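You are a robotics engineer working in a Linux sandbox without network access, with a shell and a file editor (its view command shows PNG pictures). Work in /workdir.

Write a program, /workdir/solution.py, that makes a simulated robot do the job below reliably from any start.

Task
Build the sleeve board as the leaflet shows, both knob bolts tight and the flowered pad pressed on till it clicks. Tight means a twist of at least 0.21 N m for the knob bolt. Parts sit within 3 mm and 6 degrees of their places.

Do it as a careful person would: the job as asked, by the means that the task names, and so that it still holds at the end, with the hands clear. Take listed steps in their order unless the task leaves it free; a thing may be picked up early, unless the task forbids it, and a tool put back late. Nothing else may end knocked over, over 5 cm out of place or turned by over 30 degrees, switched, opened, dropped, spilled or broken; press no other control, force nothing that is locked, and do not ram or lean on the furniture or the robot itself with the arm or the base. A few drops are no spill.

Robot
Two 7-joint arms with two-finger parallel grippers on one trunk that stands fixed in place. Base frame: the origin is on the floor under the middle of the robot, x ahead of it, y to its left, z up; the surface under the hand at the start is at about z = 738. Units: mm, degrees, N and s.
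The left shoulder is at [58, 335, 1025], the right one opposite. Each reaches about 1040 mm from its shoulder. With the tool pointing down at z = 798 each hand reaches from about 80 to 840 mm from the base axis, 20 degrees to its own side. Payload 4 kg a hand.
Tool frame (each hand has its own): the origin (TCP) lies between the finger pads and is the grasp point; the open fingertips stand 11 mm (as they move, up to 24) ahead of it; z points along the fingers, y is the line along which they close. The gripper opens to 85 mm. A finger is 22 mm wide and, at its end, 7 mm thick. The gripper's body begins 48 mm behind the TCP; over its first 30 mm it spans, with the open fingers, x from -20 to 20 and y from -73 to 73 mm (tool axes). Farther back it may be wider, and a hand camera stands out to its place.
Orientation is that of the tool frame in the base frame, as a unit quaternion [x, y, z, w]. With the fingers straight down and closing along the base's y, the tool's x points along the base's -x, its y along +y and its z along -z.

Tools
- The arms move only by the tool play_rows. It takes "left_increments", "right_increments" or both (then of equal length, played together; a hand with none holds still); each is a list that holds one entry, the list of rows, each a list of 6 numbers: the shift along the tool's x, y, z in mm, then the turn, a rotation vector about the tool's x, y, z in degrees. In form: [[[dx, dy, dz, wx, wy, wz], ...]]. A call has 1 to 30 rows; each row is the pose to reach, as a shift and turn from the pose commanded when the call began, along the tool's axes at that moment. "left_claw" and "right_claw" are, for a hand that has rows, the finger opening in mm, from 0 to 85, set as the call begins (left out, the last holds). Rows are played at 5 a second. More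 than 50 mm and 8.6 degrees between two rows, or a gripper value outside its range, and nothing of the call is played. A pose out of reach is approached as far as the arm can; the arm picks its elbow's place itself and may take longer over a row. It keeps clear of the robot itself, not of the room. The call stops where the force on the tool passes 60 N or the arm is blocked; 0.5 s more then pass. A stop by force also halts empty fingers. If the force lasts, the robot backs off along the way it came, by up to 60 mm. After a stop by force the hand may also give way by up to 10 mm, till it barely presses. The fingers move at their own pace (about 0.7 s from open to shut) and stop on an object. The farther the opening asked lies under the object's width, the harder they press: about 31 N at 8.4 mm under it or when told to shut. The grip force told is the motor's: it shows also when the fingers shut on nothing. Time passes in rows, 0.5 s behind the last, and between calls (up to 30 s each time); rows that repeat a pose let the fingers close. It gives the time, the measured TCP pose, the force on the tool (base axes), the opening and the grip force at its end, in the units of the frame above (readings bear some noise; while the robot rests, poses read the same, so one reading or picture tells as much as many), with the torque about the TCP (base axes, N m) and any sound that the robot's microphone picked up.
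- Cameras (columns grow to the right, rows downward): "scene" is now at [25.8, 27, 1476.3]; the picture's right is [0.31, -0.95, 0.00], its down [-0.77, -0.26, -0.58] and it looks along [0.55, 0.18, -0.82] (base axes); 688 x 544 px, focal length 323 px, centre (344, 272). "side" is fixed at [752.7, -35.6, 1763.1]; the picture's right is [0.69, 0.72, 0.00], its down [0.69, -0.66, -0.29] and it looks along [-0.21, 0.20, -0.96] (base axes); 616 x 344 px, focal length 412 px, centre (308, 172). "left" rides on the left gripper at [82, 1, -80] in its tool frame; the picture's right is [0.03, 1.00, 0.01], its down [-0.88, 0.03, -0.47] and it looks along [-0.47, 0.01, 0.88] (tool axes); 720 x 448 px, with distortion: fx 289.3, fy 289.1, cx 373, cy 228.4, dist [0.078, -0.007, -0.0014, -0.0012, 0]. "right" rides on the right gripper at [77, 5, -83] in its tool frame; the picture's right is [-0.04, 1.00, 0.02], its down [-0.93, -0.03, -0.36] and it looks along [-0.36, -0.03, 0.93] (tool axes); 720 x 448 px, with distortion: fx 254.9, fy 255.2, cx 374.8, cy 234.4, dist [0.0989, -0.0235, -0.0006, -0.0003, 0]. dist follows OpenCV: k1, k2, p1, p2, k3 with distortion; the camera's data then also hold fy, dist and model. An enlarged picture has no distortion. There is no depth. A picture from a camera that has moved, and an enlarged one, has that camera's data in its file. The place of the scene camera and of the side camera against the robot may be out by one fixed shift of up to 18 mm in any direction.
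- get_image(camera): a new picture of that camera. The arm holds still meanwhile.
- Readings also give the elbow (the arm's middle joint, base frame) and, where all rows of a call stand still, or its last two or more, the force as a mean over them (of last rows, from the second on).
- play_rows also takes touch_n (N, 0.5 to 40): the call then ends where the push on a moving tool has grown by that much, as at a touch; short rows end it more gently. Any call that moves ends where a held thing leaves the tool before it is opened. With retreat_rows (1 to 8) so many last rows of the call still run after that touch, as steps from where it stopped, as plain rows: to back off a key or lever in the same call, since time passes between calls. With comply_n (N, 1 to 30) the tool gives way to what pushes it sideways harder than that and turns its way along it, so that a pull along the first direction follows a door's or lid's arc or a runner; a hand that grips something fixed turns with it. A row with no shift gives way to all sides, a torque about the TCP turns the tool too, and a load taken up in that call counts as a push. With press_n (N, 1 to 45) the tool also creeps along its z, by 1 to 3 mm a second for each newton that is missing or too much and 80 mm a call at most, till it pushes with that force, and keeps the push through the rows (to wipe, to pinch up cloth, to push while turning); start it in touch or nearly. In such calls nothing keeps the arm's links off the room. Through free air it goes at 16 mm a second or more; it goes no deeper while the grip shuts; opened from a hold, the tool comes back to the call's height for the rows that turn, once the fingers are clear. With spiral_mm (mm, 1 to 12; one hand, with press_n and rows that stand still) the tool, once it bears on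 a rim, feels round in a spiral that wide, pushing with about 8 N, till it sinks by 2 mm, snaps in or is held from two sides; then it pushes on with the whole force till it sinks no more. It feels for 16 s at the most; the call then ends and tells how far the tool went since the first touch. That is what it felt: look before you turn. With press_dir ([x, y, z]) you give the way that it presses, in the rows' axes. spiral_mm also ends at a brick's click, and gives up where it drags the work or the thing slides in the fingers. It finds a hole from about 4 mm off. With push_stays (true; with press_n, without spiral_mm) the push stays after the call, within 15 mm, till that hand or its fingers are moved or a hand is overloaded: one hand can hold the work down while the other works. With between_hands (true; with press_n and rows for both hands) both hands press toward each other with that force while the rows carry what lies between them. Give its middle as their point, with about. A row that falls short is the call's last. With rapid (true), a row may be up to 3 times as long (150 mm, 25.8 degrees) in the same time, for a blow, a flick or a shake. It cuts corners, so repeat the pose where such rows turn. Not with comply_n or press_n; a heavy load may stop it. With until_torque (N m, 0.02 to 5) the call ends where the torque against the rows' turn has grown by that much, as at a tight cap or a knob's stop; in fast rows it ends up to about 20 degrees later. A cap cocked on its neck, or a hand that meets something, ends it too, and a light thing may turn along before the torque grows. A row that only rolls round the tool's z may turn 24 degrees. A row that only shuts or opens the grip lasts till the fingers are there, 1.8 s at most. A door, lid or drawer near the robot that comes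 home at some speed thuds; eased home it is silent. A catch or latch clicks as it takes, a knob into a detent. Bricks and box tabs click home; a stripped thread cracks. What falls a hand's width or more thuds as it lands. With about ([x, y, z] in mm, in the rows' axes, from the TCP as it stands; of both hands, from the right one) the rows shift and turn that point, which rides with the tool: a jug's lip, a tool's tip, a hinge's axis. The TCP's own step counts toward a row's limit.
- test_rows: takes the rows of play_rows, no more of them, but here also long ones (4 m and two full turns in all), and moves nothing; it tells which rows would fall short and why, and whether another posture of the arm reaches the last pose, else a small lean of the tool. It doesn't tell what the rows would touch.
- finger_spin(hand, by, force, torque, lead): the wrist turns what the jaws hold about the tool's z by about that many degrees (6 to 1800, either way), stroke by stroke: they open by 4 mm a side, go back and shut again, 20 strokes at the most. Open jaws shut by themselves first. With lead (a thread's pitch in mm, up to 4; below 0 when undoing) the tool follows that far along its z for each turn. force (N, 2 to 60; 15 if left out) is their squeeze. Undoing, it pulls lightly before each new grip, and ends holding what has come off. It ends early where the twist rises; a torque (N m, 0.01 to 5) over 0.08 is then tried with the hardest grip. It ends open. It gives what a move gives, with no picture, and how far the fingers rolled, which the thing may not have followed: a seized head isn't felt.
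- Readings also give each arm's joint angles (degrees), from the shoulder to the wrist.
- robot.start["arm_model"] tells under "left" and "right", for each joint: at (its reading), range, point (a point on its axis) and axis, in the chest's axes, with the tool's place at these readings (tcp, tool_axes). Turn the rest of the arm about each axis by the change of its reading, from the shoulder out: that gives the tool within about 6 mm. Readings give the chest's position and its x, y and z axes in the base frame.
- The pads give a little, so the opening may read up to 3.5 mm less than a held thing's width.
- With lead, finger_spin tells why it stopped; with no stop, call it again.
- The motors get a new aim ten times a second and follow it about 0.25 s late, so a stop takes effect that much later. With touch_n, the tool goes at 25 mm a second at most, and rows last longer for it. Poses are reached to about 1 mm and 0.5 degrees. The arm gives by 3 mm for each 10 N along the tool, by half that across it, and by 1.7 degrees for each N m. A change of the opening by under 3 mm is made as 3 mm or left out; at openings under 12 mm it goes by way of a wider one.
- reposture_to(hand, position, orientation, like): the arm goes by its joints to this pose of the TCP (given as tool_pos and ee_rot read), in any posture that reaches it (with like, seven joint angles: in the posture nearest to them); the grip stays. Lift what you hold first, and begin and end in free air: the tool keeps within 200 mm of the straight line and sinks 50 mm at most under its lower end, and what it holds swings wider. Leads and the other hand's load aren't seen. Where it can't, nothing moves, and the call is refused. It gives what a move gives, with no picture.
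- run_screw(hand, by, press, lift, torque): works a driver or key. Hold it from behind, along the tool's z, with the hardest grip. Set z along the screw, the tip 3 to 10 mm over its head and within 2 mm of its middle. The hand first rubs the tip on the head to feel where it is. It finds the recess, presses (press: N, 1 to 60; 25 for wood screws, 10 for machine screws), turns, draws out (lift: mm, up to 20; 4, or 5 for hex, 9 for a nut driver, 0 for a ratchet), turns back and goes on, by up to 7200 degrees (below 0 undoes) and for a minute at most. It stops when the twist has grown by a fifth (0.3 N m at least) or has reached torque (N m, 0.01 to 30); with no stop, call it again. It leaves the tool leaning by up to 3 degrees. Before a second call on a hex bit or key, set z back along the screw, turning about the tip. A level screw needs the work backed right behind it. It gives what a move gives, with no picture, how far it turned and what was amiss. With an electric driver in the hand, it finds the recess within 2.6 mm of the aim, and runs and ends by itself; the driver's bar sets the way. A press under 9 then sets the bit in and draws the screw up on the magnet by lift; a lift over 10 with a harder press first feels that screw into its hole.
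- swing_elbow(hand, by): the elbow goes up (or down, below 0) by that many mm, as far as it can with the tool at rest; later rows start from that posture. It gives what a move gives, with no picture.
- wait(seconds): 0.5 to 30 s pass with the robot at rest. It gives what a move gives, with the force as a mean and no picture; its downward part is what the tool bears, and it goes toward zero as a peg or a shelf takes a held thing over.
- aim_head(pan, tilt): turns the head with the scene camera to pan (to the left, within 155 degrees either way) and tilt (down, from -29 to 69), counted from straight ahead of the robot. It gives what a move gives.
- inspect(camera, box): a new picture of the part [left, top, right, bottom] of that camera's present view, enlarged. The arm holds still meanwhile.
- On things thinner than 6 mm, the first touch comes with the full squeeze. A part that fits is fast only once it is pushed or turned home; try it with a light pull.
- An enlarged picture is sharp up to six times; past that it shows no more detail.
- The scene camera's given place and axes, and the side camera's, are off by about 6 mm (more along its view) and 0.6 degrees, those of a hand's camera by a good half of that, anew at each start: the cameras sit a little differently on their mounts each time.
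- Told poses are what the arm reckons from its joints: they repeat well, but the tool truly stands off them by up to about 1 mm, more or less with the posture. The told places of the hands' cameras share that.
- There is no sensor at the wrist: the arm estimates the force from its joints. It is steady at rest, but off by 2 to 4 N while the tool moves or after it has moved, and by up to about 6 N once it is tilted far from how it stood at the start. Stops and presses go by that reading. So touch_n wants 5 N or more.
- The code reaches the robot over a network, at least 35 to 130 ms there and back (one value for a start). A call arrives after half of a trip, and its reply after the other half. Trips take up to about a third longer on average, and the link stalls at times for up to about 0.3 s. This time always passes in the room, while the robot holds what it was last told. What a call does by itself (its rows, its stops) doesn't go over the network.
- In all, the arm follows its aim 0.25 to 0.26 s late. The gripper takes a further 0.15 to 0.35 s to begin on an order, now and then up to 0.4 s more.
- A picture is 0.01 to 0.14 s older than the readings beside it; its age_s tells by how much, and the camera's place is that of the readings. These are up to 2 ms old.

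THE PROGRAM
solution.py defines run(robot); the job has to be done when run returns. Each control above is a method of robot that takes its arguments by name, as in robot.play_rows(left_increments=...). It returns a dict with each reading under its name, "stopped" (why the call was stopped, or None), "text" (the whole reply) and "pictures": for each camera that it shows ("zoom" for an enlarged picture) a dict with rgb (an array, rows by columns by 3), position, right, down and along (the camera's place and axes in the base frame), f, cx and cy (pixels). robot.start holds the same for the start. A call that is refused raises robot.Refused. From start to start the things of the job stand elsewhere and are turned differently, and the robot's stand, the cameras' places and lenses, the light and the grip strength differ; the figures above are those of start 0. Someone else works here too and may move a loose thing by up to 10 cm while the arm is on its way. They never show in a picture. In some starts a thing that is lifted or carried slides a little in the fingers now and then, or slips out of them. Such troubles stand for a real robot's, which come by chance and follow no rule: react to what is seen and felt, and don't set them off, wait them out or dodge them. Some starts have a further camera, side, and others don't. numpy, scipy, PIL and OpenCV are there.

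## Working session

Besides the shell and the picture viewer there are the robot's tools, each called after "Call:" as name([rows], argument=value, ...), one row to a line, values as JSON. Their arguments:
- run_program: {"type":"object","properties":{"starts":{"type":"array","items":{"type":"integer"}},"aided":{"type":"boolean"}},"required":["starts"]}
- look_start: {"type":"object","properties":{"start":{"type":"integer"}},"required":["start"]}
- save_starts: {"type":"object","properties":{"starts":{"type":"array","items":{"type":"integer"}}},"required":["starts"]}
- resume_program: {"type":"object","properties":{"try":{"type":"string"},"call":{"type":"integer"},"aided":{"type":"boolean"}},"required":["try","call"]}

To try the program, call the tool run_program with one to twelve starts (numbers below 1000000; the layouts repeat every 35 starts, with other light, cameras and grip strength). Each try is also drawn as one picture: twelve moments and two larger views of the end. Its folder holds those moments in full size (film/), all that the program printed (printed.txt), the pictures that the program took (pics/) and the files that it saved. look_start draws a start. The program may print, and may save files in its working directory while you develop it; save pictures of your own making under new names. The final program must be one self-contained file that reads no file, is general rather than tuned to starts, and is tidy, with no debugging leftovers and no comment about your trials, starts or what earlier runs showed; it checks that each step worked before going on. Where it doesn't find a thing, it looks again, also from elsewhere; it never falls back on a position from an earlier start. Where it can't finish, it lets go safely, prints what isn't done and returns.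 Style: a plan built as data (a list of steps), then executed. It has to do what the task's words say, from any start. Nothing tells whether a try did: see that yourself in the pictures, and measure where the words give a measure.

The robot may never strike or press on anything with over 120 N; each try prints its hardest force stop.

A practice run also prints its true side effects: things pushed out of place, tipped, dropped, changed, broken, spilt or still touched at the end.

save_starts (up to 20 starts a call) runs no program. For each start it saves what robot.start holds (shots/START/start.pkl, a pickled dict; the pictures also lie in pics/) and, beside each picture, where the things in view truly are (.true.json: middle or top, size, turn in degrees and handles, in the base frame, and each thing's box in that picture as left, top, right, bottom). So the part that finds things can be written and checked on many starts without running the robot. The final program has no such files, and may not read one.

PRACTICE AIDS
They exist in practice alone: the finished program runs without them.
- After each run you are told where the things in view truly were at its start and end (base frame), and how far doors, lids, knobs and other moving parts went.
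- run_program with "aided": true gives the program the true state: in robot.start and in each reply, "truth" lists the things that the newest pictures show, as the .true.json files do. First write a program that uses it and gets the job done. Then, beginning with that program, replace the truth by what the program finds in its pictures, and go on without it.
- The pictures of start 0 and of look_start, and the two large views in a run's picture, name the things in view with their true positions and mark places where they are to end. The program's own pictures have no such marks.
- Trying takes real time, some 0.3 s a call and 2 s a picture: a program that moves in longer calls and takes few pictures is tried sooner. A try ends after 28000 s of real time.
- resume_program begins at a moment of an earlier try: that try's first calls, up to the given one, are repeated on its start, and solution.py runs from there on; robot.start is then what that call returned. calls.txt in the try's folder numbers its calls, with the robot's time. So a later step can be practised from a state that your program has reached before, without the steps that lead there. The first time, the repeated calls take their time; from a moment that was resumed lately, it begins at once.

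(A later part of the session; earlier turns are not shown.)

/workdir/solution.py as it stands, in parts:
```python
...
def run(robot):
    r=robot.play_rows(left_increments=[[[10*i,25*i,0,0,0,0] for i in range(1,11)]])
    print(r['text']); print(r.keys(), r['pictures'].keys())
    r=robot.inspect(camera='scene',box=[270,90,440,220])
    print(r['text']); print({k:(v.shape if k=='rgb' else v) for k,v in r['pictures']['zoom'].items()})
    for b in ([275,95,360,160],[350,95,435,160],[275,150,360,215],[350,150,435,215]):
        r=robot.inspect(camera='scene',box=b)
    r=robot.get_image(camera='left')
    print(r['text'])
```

View /tmp/a.png

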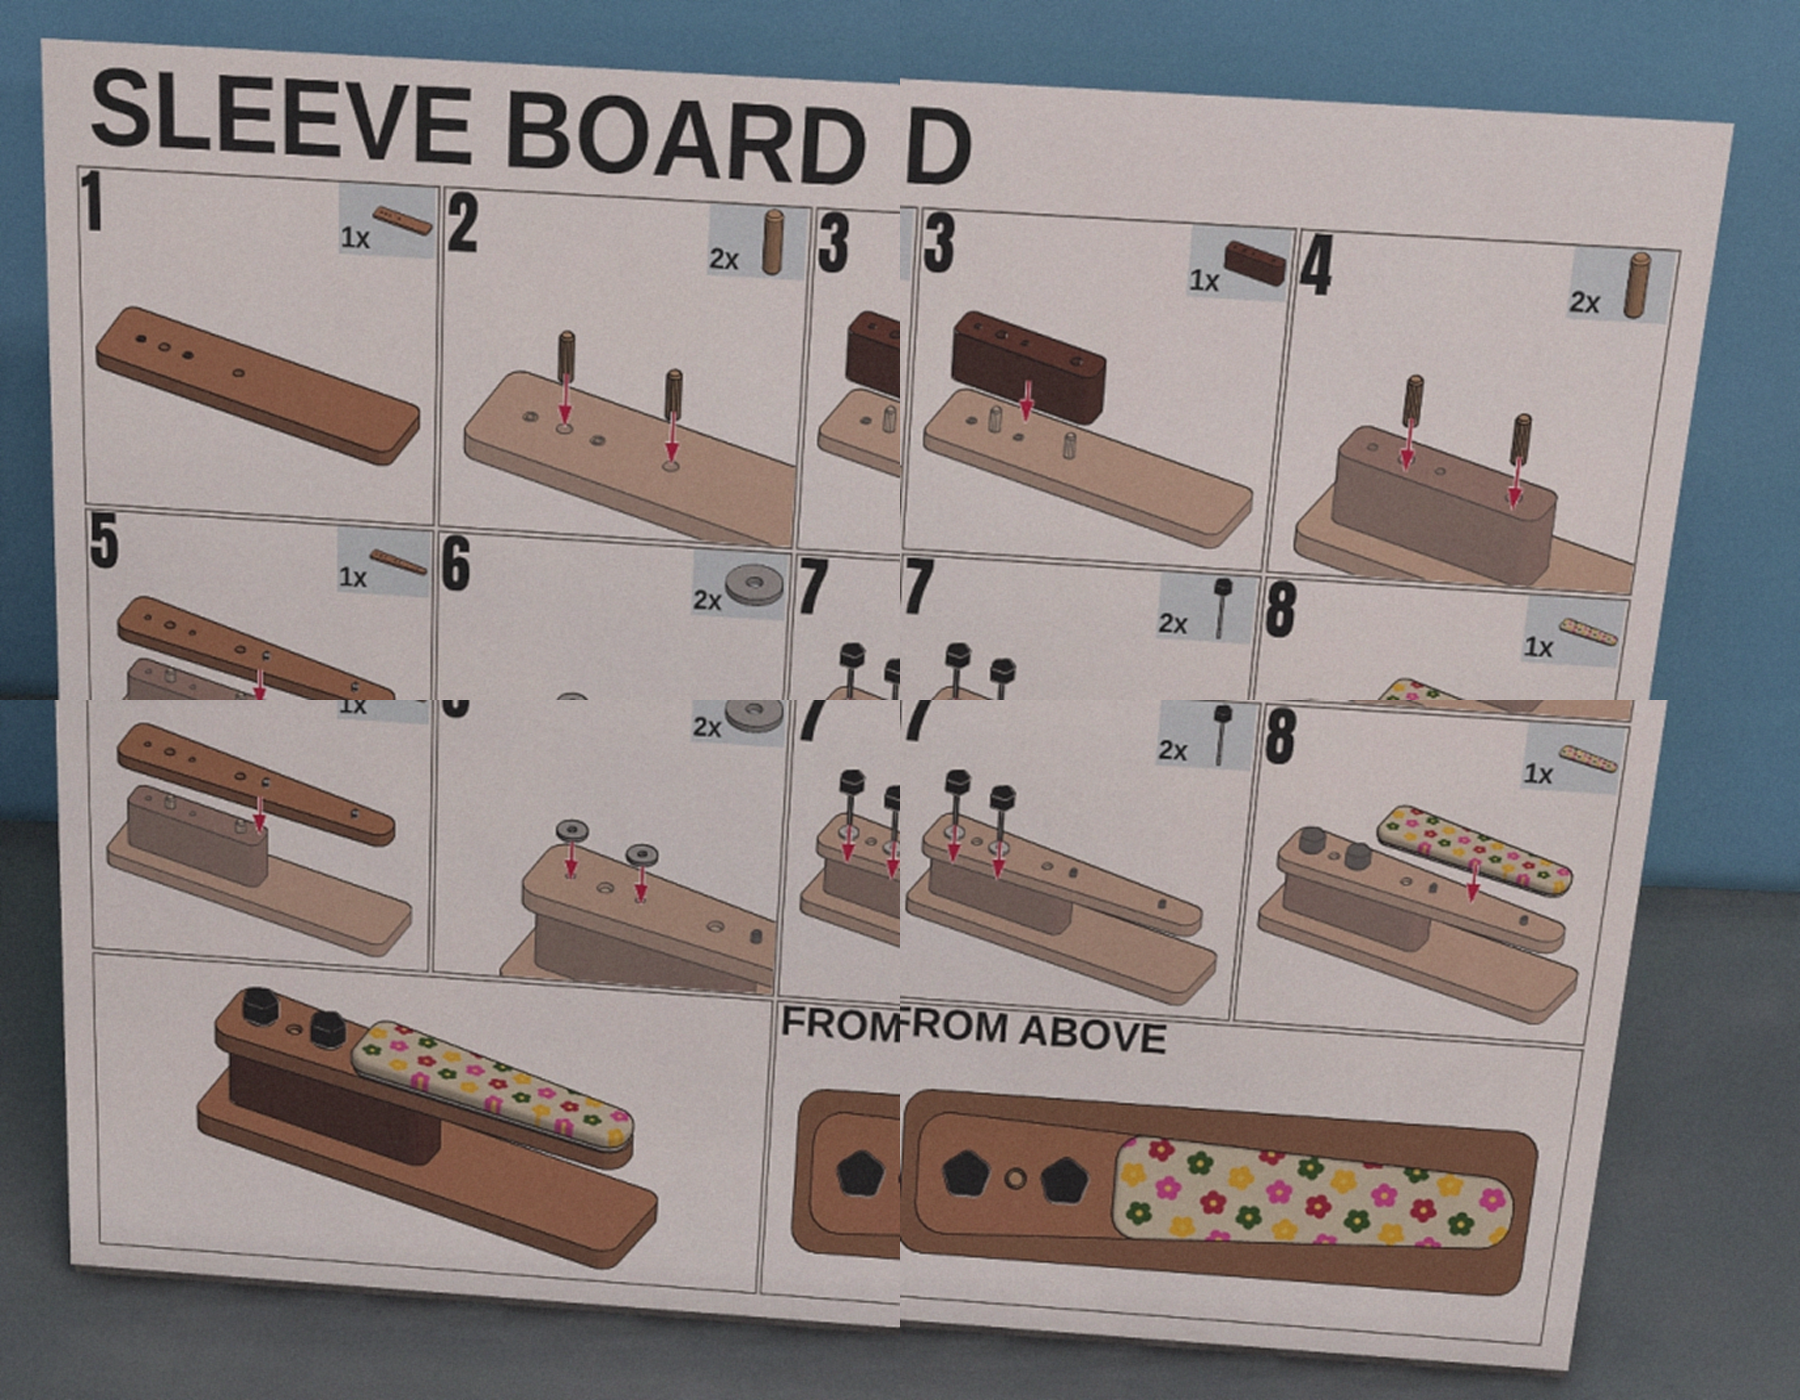

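```bash
cd /workdir; cat > /tmp/st.py <<'E'
import json,glob,pickle
for s in range(35):
    th={}
    for f in glob.glob(f'shots/{s}/pics/*.true.json'):
        for t in json.load(open(f))['things']:
            th[(t['name'],tuple(t['centre']))]=t
    d=pickle.load(open(f'shots/{s}/start.pkl','rb'))
    print('==',s,list(d['pictures']),d['left_tool_pos'],d['right_tool_pos'],d['head pan, tilt'],[ (k,p['rgb'].shape[:2],p['f']) for k,p in d['pictures'].items()])
    out=[]
    for k in sorted(th):
        t=th[k]; c=[int(x) for x in t['centre']]
        if t['name'] in('dowel','washer'): out.append(f"{t['name'][0]}{c}"+(f" TILT{t['tilt']}" if t['tilt'] else ''))
        else: out.append(f"{t['name'].split()[-1]}{c}{[int(x) for x in t['size']]}y{int(t['yaw'])}"+(f" t{t['tilt']}" if t['tilt'] else ''))
    print(' '.join(out).replace(', ',','))
E
python3 /tmp/st.py | cut -c1-700 | grep -v '^==' | head -40
```

```text
plank[566,159,746][376,99,18]y-67 d[364,172,757] d[595,-228,757] d[617,87,775] d[743,-50,757] pad[412,210,746][237,63,18]y108 stand[643,-121,761][158,148,47]y-74 bolt[432,11,747][30,30,105]y-177 t82 bolt[487,-98,747][30,30,105]y92 t82 leaflet[876,276,877][440,202,278]y-79 block[447,490,767][176,44,59]y-141 board[600,473,749][356,73,24]y112 w[634,-88,781] w[653,-154,781]
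plank[537,208,749][368,97,17]y-94 d[523,156,777] d[590,32,759] d[597,-29,759] d[688,-108,759] pad[411,480,749][232,61,17]y-107 stand[423,-168,763][155,145,46]y-114 bolt[337,42,749][29,29,103]y179 t81 bolt[415,-19,750][29,29,103]y180 t82 block[642,491,769][172,43,58]y43 board[647,184,752][348,72,23]y-94 w[409,-198,782] w[437,-137,782]
plank[657,232,743][366,96,17]y-90 d[547,78,771] d[561,-228,753] d[721,-6,753] d[764,-244,753] pad[525,106,743][231,61,17]y-78 stand[686,-143,757][154,144,46]y-86 bolt[538,-122,744][29,29,102]y129 t82 bolt[629,-19,744][29,29,102]y162 t82 block[612,517,763][171,42,58]y-173 board[807,284,746][347,71,23]y-84 w[683,-109,776] w[689,-176,776]
plank[643,18,759][377,99,18]y-86 d[580,-92,756] TILT90 d[581,-233,770] d[599,-377,770] d[785,-95,770] pad[522,364,759][238,63,18]y-107 stand[691,-320,774][159,149,48]y-89 bolt[534,-175,760][30,30,105]y-81 t82 bolt[751,-195,760][30,30,105]y-121 t82 block[710,337,780][177,44,60]y-6 board[854,57,762][357,74,24]y100 w[691,-354,793] w[691,-285,793]
plank[543,140,750][376,99,18]y-101 d[391,25,761] d[412,-120,761] d[476,-297,761] d[702,-85,761] pad[470,283,750][238,63,18]y79 stand[535,-160,765][158,149,48]y-99 bolt[609,-108,777][30,30,105]y-9 t78 bolt[749,-153,751][30,30,105]y4 t82 block[637,470,771][176,44,59]y167 board[693,156,753][356,74,24]y-90 w[529,-194,784] w[540,-126,784]
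plank[658,72,756][371,98,18]y-100 d[552,8,784] d[553,79,784] d[610,-371,767] d[697,-128,767] pad[552,118,756][235,62,18]y-94 stand[630,-272,771][156,147,47]y-102 bolt[469,-285,757][29,29,104]y151 t82 bolt[508,-115,757][29,29,104]y66 t82 block[759,446,777][174,43,59]y28 board[798,51,759][352,73,23]y86 w[622,-304,790] w[637,-238,790]
plank[561,132,749][353,93,17]y-82 d[578,80,776] d[656,-33,759] d[750,-244,759] pad[403,399,749][223,59,17]y91 stand[664,-140,763][149,139,45]y-80 bolt[472,-115,750][28,28,99]y-116 t82 bolt[651,60,750][28,28,99]y-167 t82 block[690,503,768][165,41,56]y33 board[693,197,752][335,69,22]y-84 w[658,-108,781] w[669,-172,781]
plank[449,155,747][355,93,17]y89 d[307,-227,757] d[322,55,757] d[459,3,774] d[548,-118,757] pad[270,237,747][224,59,17]y79 stand[411,-183,761][149,140,45]y-93 bolt[300,-24,748][28,28,99]y-126 t82 bolt[543,-245,748][28,28,99]y-119 t82 leaflet[725,15,870][417,191,264]y-92 block[335,457,767][166,41,56]y-134 board[552,226,750][336,69,22]y-94 w[410,-216,779] w[413,-151,779]
plank[552,-22,752][365,96,17]y-104 d[370,-275,763] d[471,-22,763] d[544,-474,763] d[696,-198,763] pad[435,129,752][231,61,17]y-89 stand[456,-332,767][154,144,46]y-103 bolt[387,-91,753][29,29,102]y154 t82 bolt[593,-431,753][29,29,102]y110 t82 leaflet[864,-177,875][418,192,264]y-115 block[667,341,772][171,42,58]y-72 board[678,-45,755][346,71,23]y-117 w[448,-365,785] w[464,-299,785]
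plank[513,69,745][372,98,18]y-105 d[385,-98,756] d[397,90,774] d[539,-15,774] d[590,-339,756] pad[402,146,745][235,62,18]y-85 stand[475,-219,760][157,147,47]y-99 bolt[405,-376,746][29,29,104]y29 t82 bolt[608,-179,746][29,29,104]y53 t82 leaflet[864,116,862][397,182,250]y-105 block[453,337,766][174,43,59]y175 board[660,182,748][353,73,24]y-88 w[470,-253,779] w[480,-186,779]
plank[578,43,758][355,93,17]y-103 d[342,-199,768] d[389,-264,768] d[531,15,785] d[623,-202,768] pad[706,-5,758][224,59,17]y59 stand[491,-214,772][150,140,45]y-101 bolt[457,-66,759][28,28,99]y-60 t82 bolt[614,-377,759][28,28,99]y-176 t82 leaflet[897,17,878][406,186,256]y-105 block[699,454,778][166,41,56]y123 board[467,260,761][336,69,22]y88 w[485,-247,790] w[497,-182,790]
plank[581,62,754][364,96,17]y-101 d[483,-147,765] d[505,-99,782] d[539,-401,765] d[644,-355,765] pad[483,172,754][230,61,17]y84 stand[539,-303,769][153,144,46]y-97 bolt[408,-228,755][29,29,102]y-85 t82 bolt[419,-325,755][29,29,102]y40 t82 block[704,415,774][171,42,58]y-108 board[682,-54,757][345,71,23]y-97 w[535,-336,787] w[543,-270,787]
plank[541,19,749][357,94,17]y-102 d[476,0,760] d[505,-11,777] d[520,-122,777] d[571,-148,760] pad[401,103,749][226,59,17]y-106 stand[423,-360,763][150,141,45]y-87 bolt[574,-328,750][28,28,100]y-67 t82 bolt[581,-221,750][28,28,100]y-124 t82 leaflet[892,0,874][421,193,266]y-95 block[471,420,769][167,41,56]y-107 board[698,103,752][339,70,23]y-113 w[421,-327,782] w[425,-392,782]
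plank[503,54,741][366,96,17]y-99 d[299,-229,752] d[306,-94,752] d[429,-393,752] d[488,-60,769] pad[364,201,741][231,61,17]y85 stand[408,-282,756][154,145,46]y-95 bolt[359,-97,742][29,29,102]y-111 t82 bolt[362,17,742][29,29,102]y-180 t82 leaflet[864,71,872][442,202,279]y-97 block[586,346,762][172,42,58]y175 board[654,-22,744][347,72,23]y-102 w[406,-316,775] w[411,-248,775]
plank[476,15,740][352,93,17]y-100 d[311,10,750] d[517,-99,750] d[534,-290,750] d[542,-258,750] pad[376,1,740][222,58,17]y-96 stand[426,-258,754][148,139,44]y-100 bolt[313,-160,741][28,28,98]y-11 t82 bolt[410,-484,741][28,28,98]y-79 t82 leaflet[842,6,854][388,178,245]y-87 block[468,338,760][165,41,56]y153 board[612,19,743][333,69,22]y-92 w[420,-290,772] w[431,-226,772]
plank[500,-12,757][361,95,17]y-102 d[401,-114,767] d[404,391,784] d[405,-205,767] d[415,297,784] pad[394,280,757][228,60,17]y80 stand[475,-294,771][152,142,46]y-106 bolt[358,-308,758][28,28,101]y-158 t82 bolt[628,-344,758][28,28,101]y-106 t82 leaflet[877,-80,885][432,198,273]y-95 block[373,34,777][169,42,57]y-115 board[674,52,760][342,71,23]y76 w[465,-326,790] w[484,-262,790]
plank[398,185,742][355,93,17]y-80 d[317,205,752] d[434,189,769] d[450,-225,752] d[517,-263,752] pad[307,21,742][224,59,17]y-86 stand[462,-127,756][150,140,45]y-84 bolt[414,-38,743][28,28,99]y-103 t82 bolt[668,-228,743][28,28,99]y-76 t82 leaflet[724,311,856][389,178,245]y-84 block[460,561,761][166,41,56]y-61 board[527,287,745][336,69,22]y93 w[459,-94,774] w[465,-160,774]
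plank[652,139,748][374,98,18]y-87 d[532,-29,759] d[590,-69,759] d[714,73,756] TILT47 d[794,-118,759] pad[531,90,748][236,62,18]y-76 stand[646,-194,763][157,148,47]y-81 bolt[705,-363,749][30,30,105]y65 t82 bolt[736,-246,749][30,30,105]y147 t82 block[670,387,769][175,43,59]y177 board[762,150,751][354,73,24]y-94 w[641,-160,782] w[652,-228,782]
plank[554,152,750][375,99,18]y-98 d[336,76,761] d[358,-259,761] d[390,-132,761] d[589,-191,761] pad[435,215,750][237,62,18]y-106 stand[481,-193,765][158,148,47]y-102 bolt[393,-189,767][30,30,105]y-154 t63 bolt[396,-21,751][30,30,105]y159 t82 block[668,439,771][176,43,59]y94 board[688,87,753][356,73,24]y-88 w[474,-227,784] w[488,-159,784]
plank[550,-59,740][360,95,17]y-86 d[350,-84,751] d[383,-27,768] d[574,-253,751] d[683,-442,751] pad[387,63,740][227,60,17]y-93 stand[577,-371,755][151,142,45]y-76 bolt[439,-302,741][28,28,101]y-16 t82 bolt[452,-160,741][28,28,101]y174 t82 block[436,278,760][169,42,57]y151 board[683,66,743][341,70,23]y-67 w[569,-339,773] w[585,-403,773]
plank[750,180,741][361,95,17]y-96 d[541,69,752] d[620,255,769] d[657,-272,752] d[687,-78,752] pad[635,263,741][228,60,17]y-88 stand[698,-187,756][152,142,46]y-98 bolt[563,-107,742][28,28,101]y-151 t82 bolt[876,-208,742][28,28,101]y-34 t82 block[904,458,761][169,42,57]y-22 board[875,153,744][342,71,23]y99 w[693,-221,774] w[703,-155,774]
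plank[485,-8,750][375,99,18]y-98 d[326,-59,761] d[361,-184,761] d[406,-23,761] d[458,-433,761] pad[346,137,750][237,62,18]y-100 stand[404,-305,765][158,148,47]y-74 bolt[646,-299,751][30,30,105]y-132 t82 bolt[718,70,751][30,30,105]y100 t82 leaflet[864,26,877][429,197,271]y-100 block[481,331,771][176,43,59]y-164 board[628,31,753][355,73,24]y-95 w[395,-272,785] w[413,-338,785]
plank[420,186,755][367,97,17]y-87 d[373,193,783] d[401,92,783] d[412,-44,766] d[520,-269,766] pad[312,-43,755][232,61,17]y-82 stand[486,-163,769][154,145,46]y-85 bolt[376,-226,756][29,29,103]y-120 t82 bolt[507,-45,756][29,29,103]y-72 t82 leaflet[793,117,871][394,181,249]y-76 block[315,508,775][172,42,58]y33 board[586,285,758][348,72,23]y-72 w[483,-129,788] w[489,-197,788]
plank[487,236,755][367,96,17]y-86 d[400,-62,765] d[404,-31,765] d[516,2,765] d[622,-105,765] pad[346,221,755][232,61,17]y-86 stand[506,-136,769][154,145,46]y-88 bolt[625,11,755][29,29,103]y-163 t82 bolt[727,-74,755][29,29,103]y144 t82 leaflet[820,249,869][389,178,246]y-94 block[498,536,775][172,42,58]y-138 board[622,245,757][347,72,23]y85 w[505,-103,788] w[508,-170,788]
plank[500,161,752][351,92,17]y-102 d[381,478,779] d[386,-132,762] d[398,15,762] d[447,-257,762] pad[434,461,752][222,58,17]y150 stand[576,-182,766][148,139,44]y-96 bolt[353,-207,753][28,28,98]y-164 t82 bolt[632,54,753][28,28,98]y-114 t82 block[393,173,772][165,41,55]y77 board[638,362,755][333,69,22]y100 w[572,-214,784] w[579,-149,784]
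plank[490,180,755][371,98,18]y-72 d[473,212,783] d[550,-45,765] d[679,-35,765] d[691,-197,765] pad[650,234,755][234,62,18]y100 stand[541,-162,769][156,146,47]y-103 bolt[404,-134,755][29,29,104]y-92 t82 bolt[670,-278,755][29,29,104]y-79 t82 leaflet[853,237,887][446,205,282]y-77 block[437,422,775][174,43,59]y35 board[397,74,758][351,72,23]y-75 w[533,-196,788] w[549,-129,788]
plank[501,100,745][365,96,17]y-105 d[465,-71,773] d[540,-314,756] d[556,-275,756] d[568,-248,756] pad[367,63,745][230,61,17]y82 stand[414,-256,760][154,144,46]y-96 bolt[440,-139,746][29,29,102]y169 t82 bolt[625,41,753][29,29,102]y-173 t93 leaflet[873,-5,874][435,199,275]y-106 block[515,400,765][171,42,58]y48 board[697,128,748][346,71,23]y-97 w[410,-289,778] w[417,-223,778]
plank[532,138,744][367,97,17]y-103 d[359,-42,772] d[462,156,754] d[513,-327,754] d[552,-249,754] pad[370,54,744][232,61,17]y-91 stand[476,-171,758][154,145,46]y-109 bolt[346,-173,744][29,29,103]y-116 t82 bolt[637,-154,744][29,29,103]y55 t82 block[601,445,764][172,42,58]y-14 board[694,141,746][347,72,23]y-103 w[465,-203,777] w[487,-139,777]
plank[626,13,744][355,93,17]y-65 d[469,324,771] d[790,-162,754] d[807,-261,754] pad[518,321,744][224,59,17]y24 stand[636,-303,758][150,140,45]y-57 bolt[501,-79,745][28,28,99]y177 t82 bolt[535,-151,745][28,28,99]y-175 t82 block[467,120,764][166,41,56]y-85 board[717,82,747][337,69,22]y-71 w[618,-277,776] w[654,-331,776]
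plank[620,149,743][367,96,17]y-84 d[513,-164,753] d[634,127,771] d[680,8,771] d[801,-183,753] pad[517,55,743][232,61,17]y-86 stand[664,-157,757][154,145,46]y-98 bolt[737,-334,743][29,29,103]y137 t82 bolt[899,-61,744][29,29,103]y-106 t82 block[601,495,763][172,42,58]y-118 board[816,245,746][347,72,23]y-98 w[659,-191,776] w[669,-124,776]
plank[627,54,754][352,93,17]y-102 d[503,-90,764] d[680,-124,764] d[682,-43,764] d[799,-36,764] pad[489,68,754][222,58,17]y-84 stand[593,-229,768][148,139,44]y-93 bolt[428,-173,754][28,28,98]y104 t82 bolt[446,-323,754][28,28,98]y93 t82 block[780,267,773][165,41,56]y-102 board[785,-242,756][333,69,22]y83 w[592,-261,786] w[594,-197,786]
plank[459,131,745][368,97,17]y-83 d[463,4,773] d[464,-121,756] d[471,-45,773] d[497,36,773] pad[295,135,745][232,61,17]y-86 stand[457,-235,760][155,145,46]y-85 bolt[333,-173,746][29,29,103]y-115 t82 bolt[628,-165,746][29,29,103]y-103 t82 leaflet[775,208,873][432,198,273]y-90 block[484,443,766][172,43,58]y-49 board[624,92,748][349,72,23]y86 w[454,-201,779] w[460,-269,779]
plank[444,137,744][363,96,17]y-83 d[262,-20,755] d[396,-84,755] d[484,148,772] d[507,-301,755] pad[292,183,744][229,60,17]y-93 stand[407,-205,759][153,143,46]y-105 bolt[260,-215,745][29,29,102]y131 t82 bolt[561,-143,745][29,29,102]y104 t82 leaflet[792,101,862][399,183,252]y-99 block[607,406,764][170,42,57]y-172 board[566,100,747][344,71,23]y-92 w[399,-237,777] w[416,-173,777]
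plank[519,66,744][376,99,18]y-82 d[338,52,754] d[453,-42,754] d[563,-63,772] pad[379,93,744][238,63,18]y-74 stand[466,-245,758][158,148,48]y-90 bolt[652,-70,744][30,30,105]y126 t82 bolt[686,-215,744][30,30,105]y-16 t82 leaflet[879,18,875][446,204,281]y-96 block[497,443,764][176,44,59]y72 board[641,276,746][356,73,24]y-71 w[466,-210,778] w[467,-280,778]
plank[585,-87,755][372,98,18]y-101 d[475,-287,766] d[526,258,783] d[614,-285,766] d[640,-493,766] pad[572,264,755][235,62,18]y-18 stand[493,-415,770][156,147,47]y-95 bolt[509,-303,756][29,29,104]y180 t82 bolt[736,-432,756][29,29,104]y-28 t82 block[494,-43,776][174,43,59]y73 board[758,13,758][352,73,23]y84 w[490,-449,789] w[496,-381,789]
```

View /tmp/m1.png

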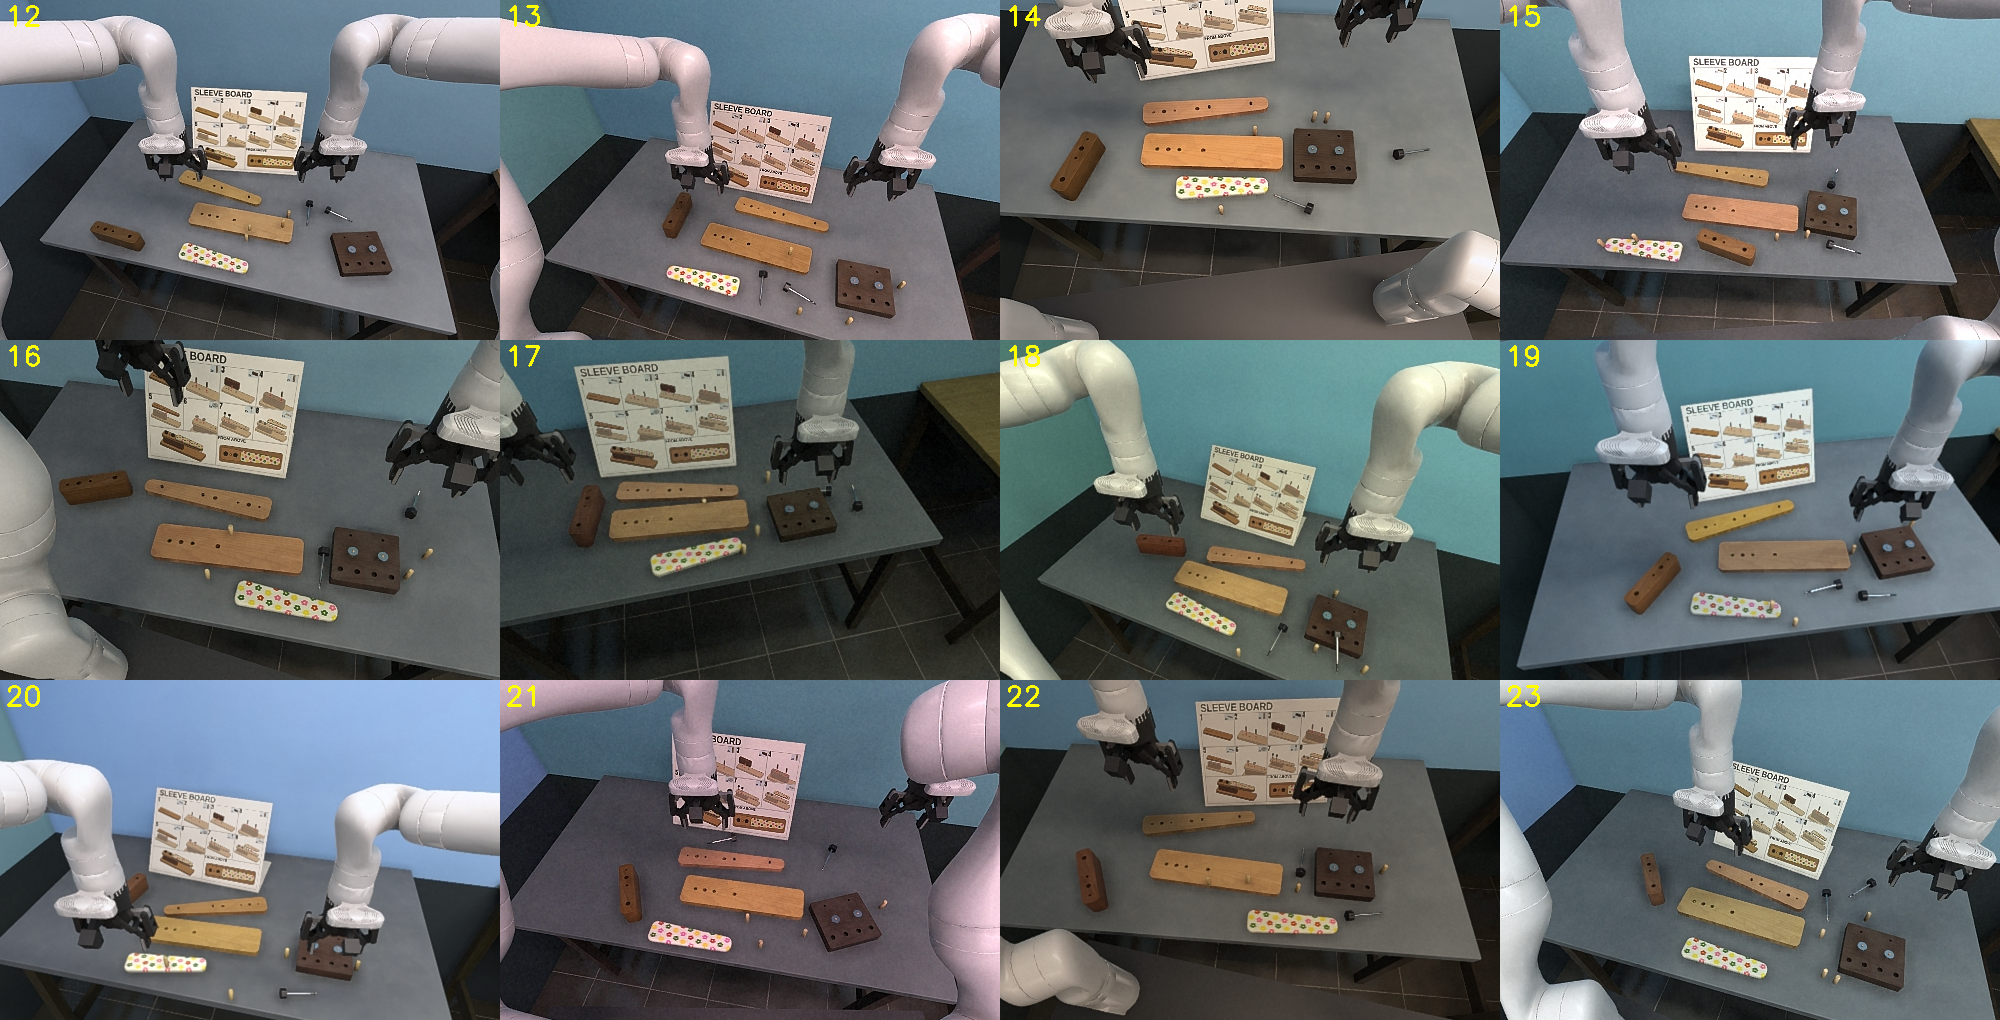

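View /tmp/m2.png

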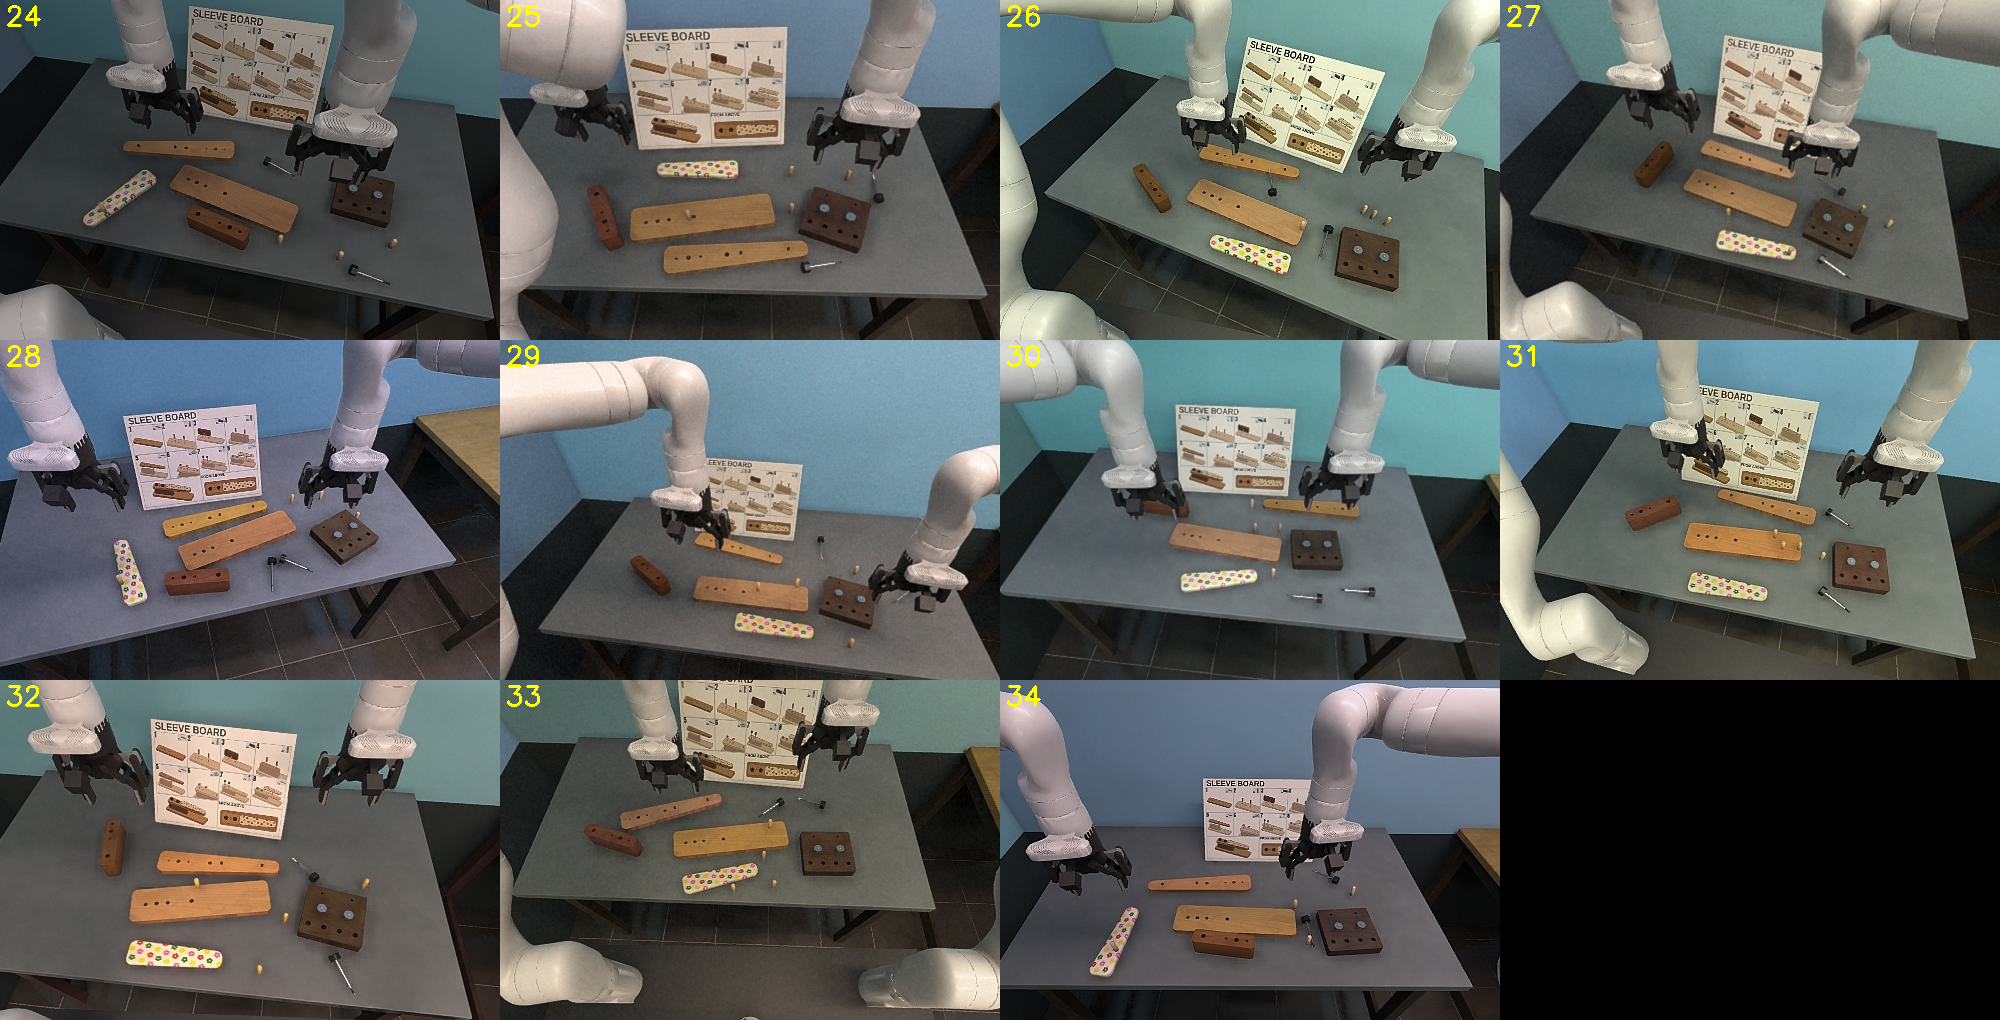

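Call:
save_starts(starts=[35,36,38,52,55,70,73,1003])

```text
shots/35: start.pkl, pics/000_scene.true.json, pics/000_right.true.json, pics/000_left.true.json, pics/000_side.true.json
shots/36: start.pkl, pics/000_scene.true.json, pics/000_right.true.json, pics/000_left.true.json, pics/000_side.true.json
shots/38: start.pkl, pics/000_scene.true.json, pics/000_right.true.json, pics/000_left.true.json, pics/000_side.true.json
shots/52: start.pkl, pics/000_scene.true.json, pics/000_right.true.json, pics/000_left.true.json, pics/000_side.true.json
shots/55: start.pkl, pics/000_scene.true.json, pics/000_right.true.json, pics/000_left.true.json, pics/000_side.true.json
shots/70: start.pkl, pics/000_scene.true.json, pics/000_right.true.json, pics/000_left.true.json, pics/000_side.true.json
shots/73: start.pkl, pics/000_scene.true.json, pics/000_right.true.json, pics/000_left.true.json, pics/000_side.true.json
shots/1003: start.pkl, pics/000_scene.true.json, pics/000_right.true.json, pics/000_left.true.json, pics/000_side.true.json
```

```bash
cd /workdir; sed -i 's/for s in range(35):/import sys\nfor s in map(int,sys.argv[1:]):/' /tmp/st.py; python3 /tmp/st.py 0 35 70 3 38 73 17 52 | cut -c1-600; python3 - <<'E'
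import pickle,numpy as np
from scipy.spatial.transform import Rotation as R
for s in list(range(0,35,3))+[35,70]:
    d=pickle.load(open(f'/workdir/shots/{s}/start.pkl','rb'))
    o=[]
    for h in('left','right'):
        p=d['pictures'][h]; Rt=R.from_quat(d[h+'_ee_rot']).as_matrix()
        o.append((np.round(Rt.T@(p['position']-d[h+'_tool_pos'])).tolist(),np.round(Rt.T@p['along'],2).tolist(),p['f'],np.round(d[h+'_tool_pos']).tolist()))
    print(s,o,d['pictures']['scene']['f'],d['pictures']['scene']['position'],'side' in d['pictures'])
E
```

```text
== 0 ['scene', 'right', 'left', 'side'] [495.1, 224.6, 1030.2] [522.4, -149.5, 997.6] [18.3, 54.7] [('scene', (544, 688), 322.8), ('right', (448, 720), 254.9), ('left', (448, 720), 289.3), ('side', (344, 616), 412.0)]
plank[566,159,746][376,99,18]y-67 d[364,172,757] d[595,-228,757] d[617,87,775] d[743,-50,757] pad[412,210,746][237,63,18]y108 stand[643,-121,761][158,148,47]y-74 bolt[432,11,747][30,30,105]y-177 t82 bolt[487,-98,747][30,30,105]y92 t82 leaflet[876,276,877][440,202,278]y-79 block[447,490,767][176,44,59]y-141 board[600,473,749][356,73,24]y112 w[634,-88,781] w[653,-154,781]
== 35 ['scene', 'right', 'left', 'side'] [472.8, 267.9, 1075.6] [433.0, -155.3, 1056.9] [13.2, 53.3] [('scene', (544, 688), 322.8), ('right', (448, 720), 316.0), ('left', (448, 720), 320.2), ('side', (344, 616), 472.6)]
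plank[566,159,746][376,99,18]y-67 d[364,172,757] d[595,-228,757] d[617,87,775] d[743,-50,757] pad[412,210,746][237,63,18]y108 stand[643,-121,761][158,148,47]y-74 bolt[432,11,747][30,30,105]y-177 t82 bolt[487,-98,747][30,30,105]y92 t82 block[447,490,767][176,44,59]y-141 board[600,473,749][356,73,24]y112 w[634,-88,781] w[653,-154,781]
== 70 ['scene', 'right', 'left', 'side'] [477.4, 259.9, 1050.4] [446.5, -109.2, 1078.1] [13.7, 47.8] [('scene', (544, 688), 263.4), ('right', (448, 720), 286.0), ('left', (448, 720), 258.2), ('side', (344, 616), 472.6)]
plank[566,159,746][376,99,18]y-67 d[364,172,757] d[595,-228,757] d[617,87,775] d[743,-50,757] pad[412,210,746][237,63,18]y108 stand[643,-121,761][158,148,47]y-74 bolt[432,11,747][30,30,105]y-177 t82 bolt[487,-98,747][30,30,105]y92 t82 block[447,490,767][176,44,59]y-141 board[600,473,749][356,73,24]y112 w[634,-88,781] w[653,-154,781]
== 3 ['scene', 'right', 'left', 'side'] [435.7, 147.3, 1092.3] [531.4, -326.3, 991.5] [4.4, 48.9] [('scene', (544, 688), 303.6), ('right', (448, 720), 295.4), ('left', (448, 720), 275.8), ('side', (344, 616), 369.0)]
plank[643,18,759][377,99,18]y-86 d[580,-92,756] TILT90 d[581,-233,770] d[599,-377,770] d[785,-95,770] pad[522,364,759][238,63,18]y-107 stand[691,-320,774][159,149,48]y-89 bolt[534,-175,760][30,30,105]y-81 t82 bolt[751,-195,760][30,30,105]y-121 t82 block[710,337,780][177,44,60]y-6 board[854,57,762][357,74,24]y100 w[691,-354,793] w[691,-285,793]
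== 38 ['scene', 'right', 'left', 'side'] [525.0, 140.4, 1024.4] [474.2, -264.9, 1090.7] [4.8, 48.1] [('scene', (544, 688), 260.3), ('right', (448, 720), 321.5), ('left', (448, 720), 291.6), ('side', (344, 616), 384.9)]
plank[643,18,759][377,99,18]y-86 d[580,-92,756] TILT90 d[581,-233,770] d[599,-377,770] d[785,-95,770] pad[522,364,759][238,63,18]y-107 stand[691,-320,774][159,149,48]y-89 bolt[534,-175,760][30,30,105]y-81 t82 bolt[751,-195,760][30,30,105]y-121 t82 block[710,337,780][177,44,60]y-6 board[854,57,762][357,74,24]y100 w[691,-354,793] w[691,-285,793]
== 73 ['scene', 'right', 'left', 'side'] [504.3, 202.6, 1050.4] [467.2, -277.5, 1008.5] [7.7, 48.9] [('scene', (544, 688), 309.6), ('right', (448, 720), 267.5), ('left', (448, 720), 303.4), ('side', (344, 616), 442.9)]
plank[643,18,759][377,99,18]y-86 d[580,-92,756] TILT90 d[581,-233,770] d[599,-377,770] d[785,-95,770] pad[522,364,759][238,63,18]y-107 stand[691,-320,774][159,149,48]y-89 bolt[534,-175,760][30,30,105]y-81 t82 bolt[751,-195,760][30,30,105]y-121 t82 block[710,337,780][177,44,60]y-6 board[854,57,762][357,74,24]y100 w[691,-354,793] w[691,-285,793]
== 17 ['scene', 'right', 'left', 'side'] [525.7, 341.6, 1037.1] [520.5, -156.3, 1007.6] [-3.6, 55.5] [('scene', (544, 688), 347.8), ('right', (448, 720), 305.2), ('left', (448, 720), 327.1), ('side', (344, 616), 331.5)]
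plank[652,139,748][374,98,18]y-87 d[532,-29,759] d[590,-69,759] d[714,73,756] TILT47 d[794,-118,759] pad[531,90,748][236,62,18]y-76 stand[646,-194,763][157,148,47]y-81 bolt[705,-363,749][30,30,105]y65 t82 bolt[736,-246,749][30,30,105]y147 t82 block[670,387,769][175,43,59]y177 board[762,150,751][354,73,24]y-94 w[641,-160,782] w[652,-228,782]
== 52 ['scene', 'right', 'left', 'side'] [498.2, 217.1, 1003.7] [509.3, -189.6, 1009.3] [1.0, 57.3] [('scene', (544, 688), 317.1), ('right', (448, 720), 276.4), ('left', (448, 720), 292.5), ('side', (344, 616), 343.4)]
plank[652,139,748][374,98,18]y-87 d[532,-29,759] d[590,-69,759] d[714,73,756] TILT47 d[794,-118,759] pad[531,90,748][236,62,18]y-76 stand[646,-194,763][157,148,47]y-81 bolt[705,-363,749][30,30,105]y65 t82 bolt[736,-246,749][30,30,105]y147 t82 block[670,387,769][175,43,59]y177 board[762,150,751][354,73,24]y-94 w[641,-160,782] w[652,-228,782]
0 [([82.0, 1.0, -81.0], [-0.47, 0.0, 0.88], 289.3, [495.0, 225.0, 1030.0]), ([76.0, 5.0, -82.0], [-0.36, -0.04, 0.93], 254.9, [522.0, -150.0, 998.0])] 322.8 [  25.8   27.  1476.3] True
3 [([82.0, -2.0, -84.0], [-0.38, -0.04, 0.92], 275.8, [436.0, 147.0, 1092.0]), ([78.0, -1.0, -81.0], [-0.45, 0.04, 0.89], 295.4, [531.0, -326.0, 992.0])] 303.6 [  37.4    7.3 1485.5] True
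6 [([81.0, 6.0, -80.0], [-0.4, -0.07, 0.91], 280.0, [486.0, 243.0, 1015.0]), ([80.0, -0.0, -82.0], [-0.41, -0.01, 0.91], 288.6, [523.0, -147.0, 1036.0])] 302.3 [  37.6    9.4 1486.1] True
9 [([84.0, -6.0, -85.0], [-0.5, 0.03, 0.87], 257.1, [521.0, 153.0, 993.0]), ([78.0, -2.0, -79.0], [-0.47, 0.01, 0.88], 310.4, [491.0, -232.0, 1052.0])] 270.3 [ 3.0100e+01 -1.0000e+00  1.4763e+03] True
12 [([76.0, 4.0, -84.0], [-0.37, -0.03, 0.93], 280.8, [515.0, 172.0, 1003.0]), ([74.0, 2.0, -78.0], [-0.47, -0.04, 0.88], 288.9, [510.0, -190.0, 1008.0])] 257.6 [3.1900e+01 4.0000e-01 1.4783e+03] True
15 [([84.0, 2.0, -86.0], [-0.5, -0.0, 0.86], 270.1, [426.0, 175.0, 1064.0]), ([80.0, 5.0, -79.0], [-0.49, -0.03, 0.87], 268.4, [508.0, -192.0, 1031.0])] 268.3 [  27.2   -5.1 1473.3] True
18 [([75.0, -4.0, -82.0], [-0.36, -0.04, 0.93], 308.3, [456.0, 296.0, 1074.0]), ([81.0, 2.0, -80.0], [-0.41, 0.03, 0.91], 331.4, [440.0, -134.0, 1071.0])] 270.7 [  38.3   19.3 1489.1] True
21 [([83.0, 4.0, -82.0], [-0.48, 0.04, 0.88], 264.3, [536.0, 86.0, 1000.0]), ([78.0, -1.0, -79.0], [-0.43, 0.06, 0.9], 314.0, [565.0, -411.0, 989.0])] 275.0 [2.7200e+01 1.0000e+00 1.4732e+03] True
24 [([78.0, -2.0, -80.0], [-0.45, 0.0, 0.89], 329.5, [468.0, 277.0, 1022.0]), ([79.0, -4.0, -82.0], [-0.36, -0.03, 0.93], 282.6, [374.0, -40.0, 1073.0])] 325.4 [  24.3   17.3 1472.1] True
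27 [([76.0, -1.0, -82.0], [-0.37, 0.05, 0.93], 322.0, [468.0, 276.0, 1065.0]), ([85.0, -3.0, -84.0], [-0.45, -0.06, 0.89], 265.7, [457.0, -51.0, 1008.0])] 274.3 [  24.9   14.9 1472.3] True
30 [([83.0, 3.0, -85.0], [-0.48, 0.0, 0.88], 307.5, [506.0, 198.0, 1008.0]), ([81.0, 5.0, -83.0], [-0.45, -0.01, 0.89], 277.2, [507.0, -193.0, 1034.0])] 295.6 [ 3.3400e+01 -1.1000e+00  1.4801e+03] True
33 [([77.0, 0.0, -80.0], [-0.51, 0.01, 0.86], 321.2, [509.0, 190.0, 975.0]), ([77.0, -5.0, -82.0], [-0.44, 0.01, 0.9], 297.7, [520.0, -156.0, 1035.0])] 256.3 [  12.6    2.1 1460.6] True
35 [([84.0, 1.0, -86.0], [-0.48, -0.03, 0.88], 320.2, [473.0, 268.0, 1076.0]), ([81.0, 0.0, -81.0], [-0.49, 0.02, 0.87], 316.0, [433.0, -155.0, 1057.0])] 322.8 [  29.7   20.1 1478.4] True
70 [([80.0, 5.0, -84.0], [-0.5, -0.02, 0.87], 258.2, [477.0, 260.0, 1050.0]), ([81.0, -3.0, -83.0], [-0.42, 0.04, 0.9], 286.0, [446.0, -109.0, 1078.0])] 263.4 [  36.3   22.4 1487.3] True
```

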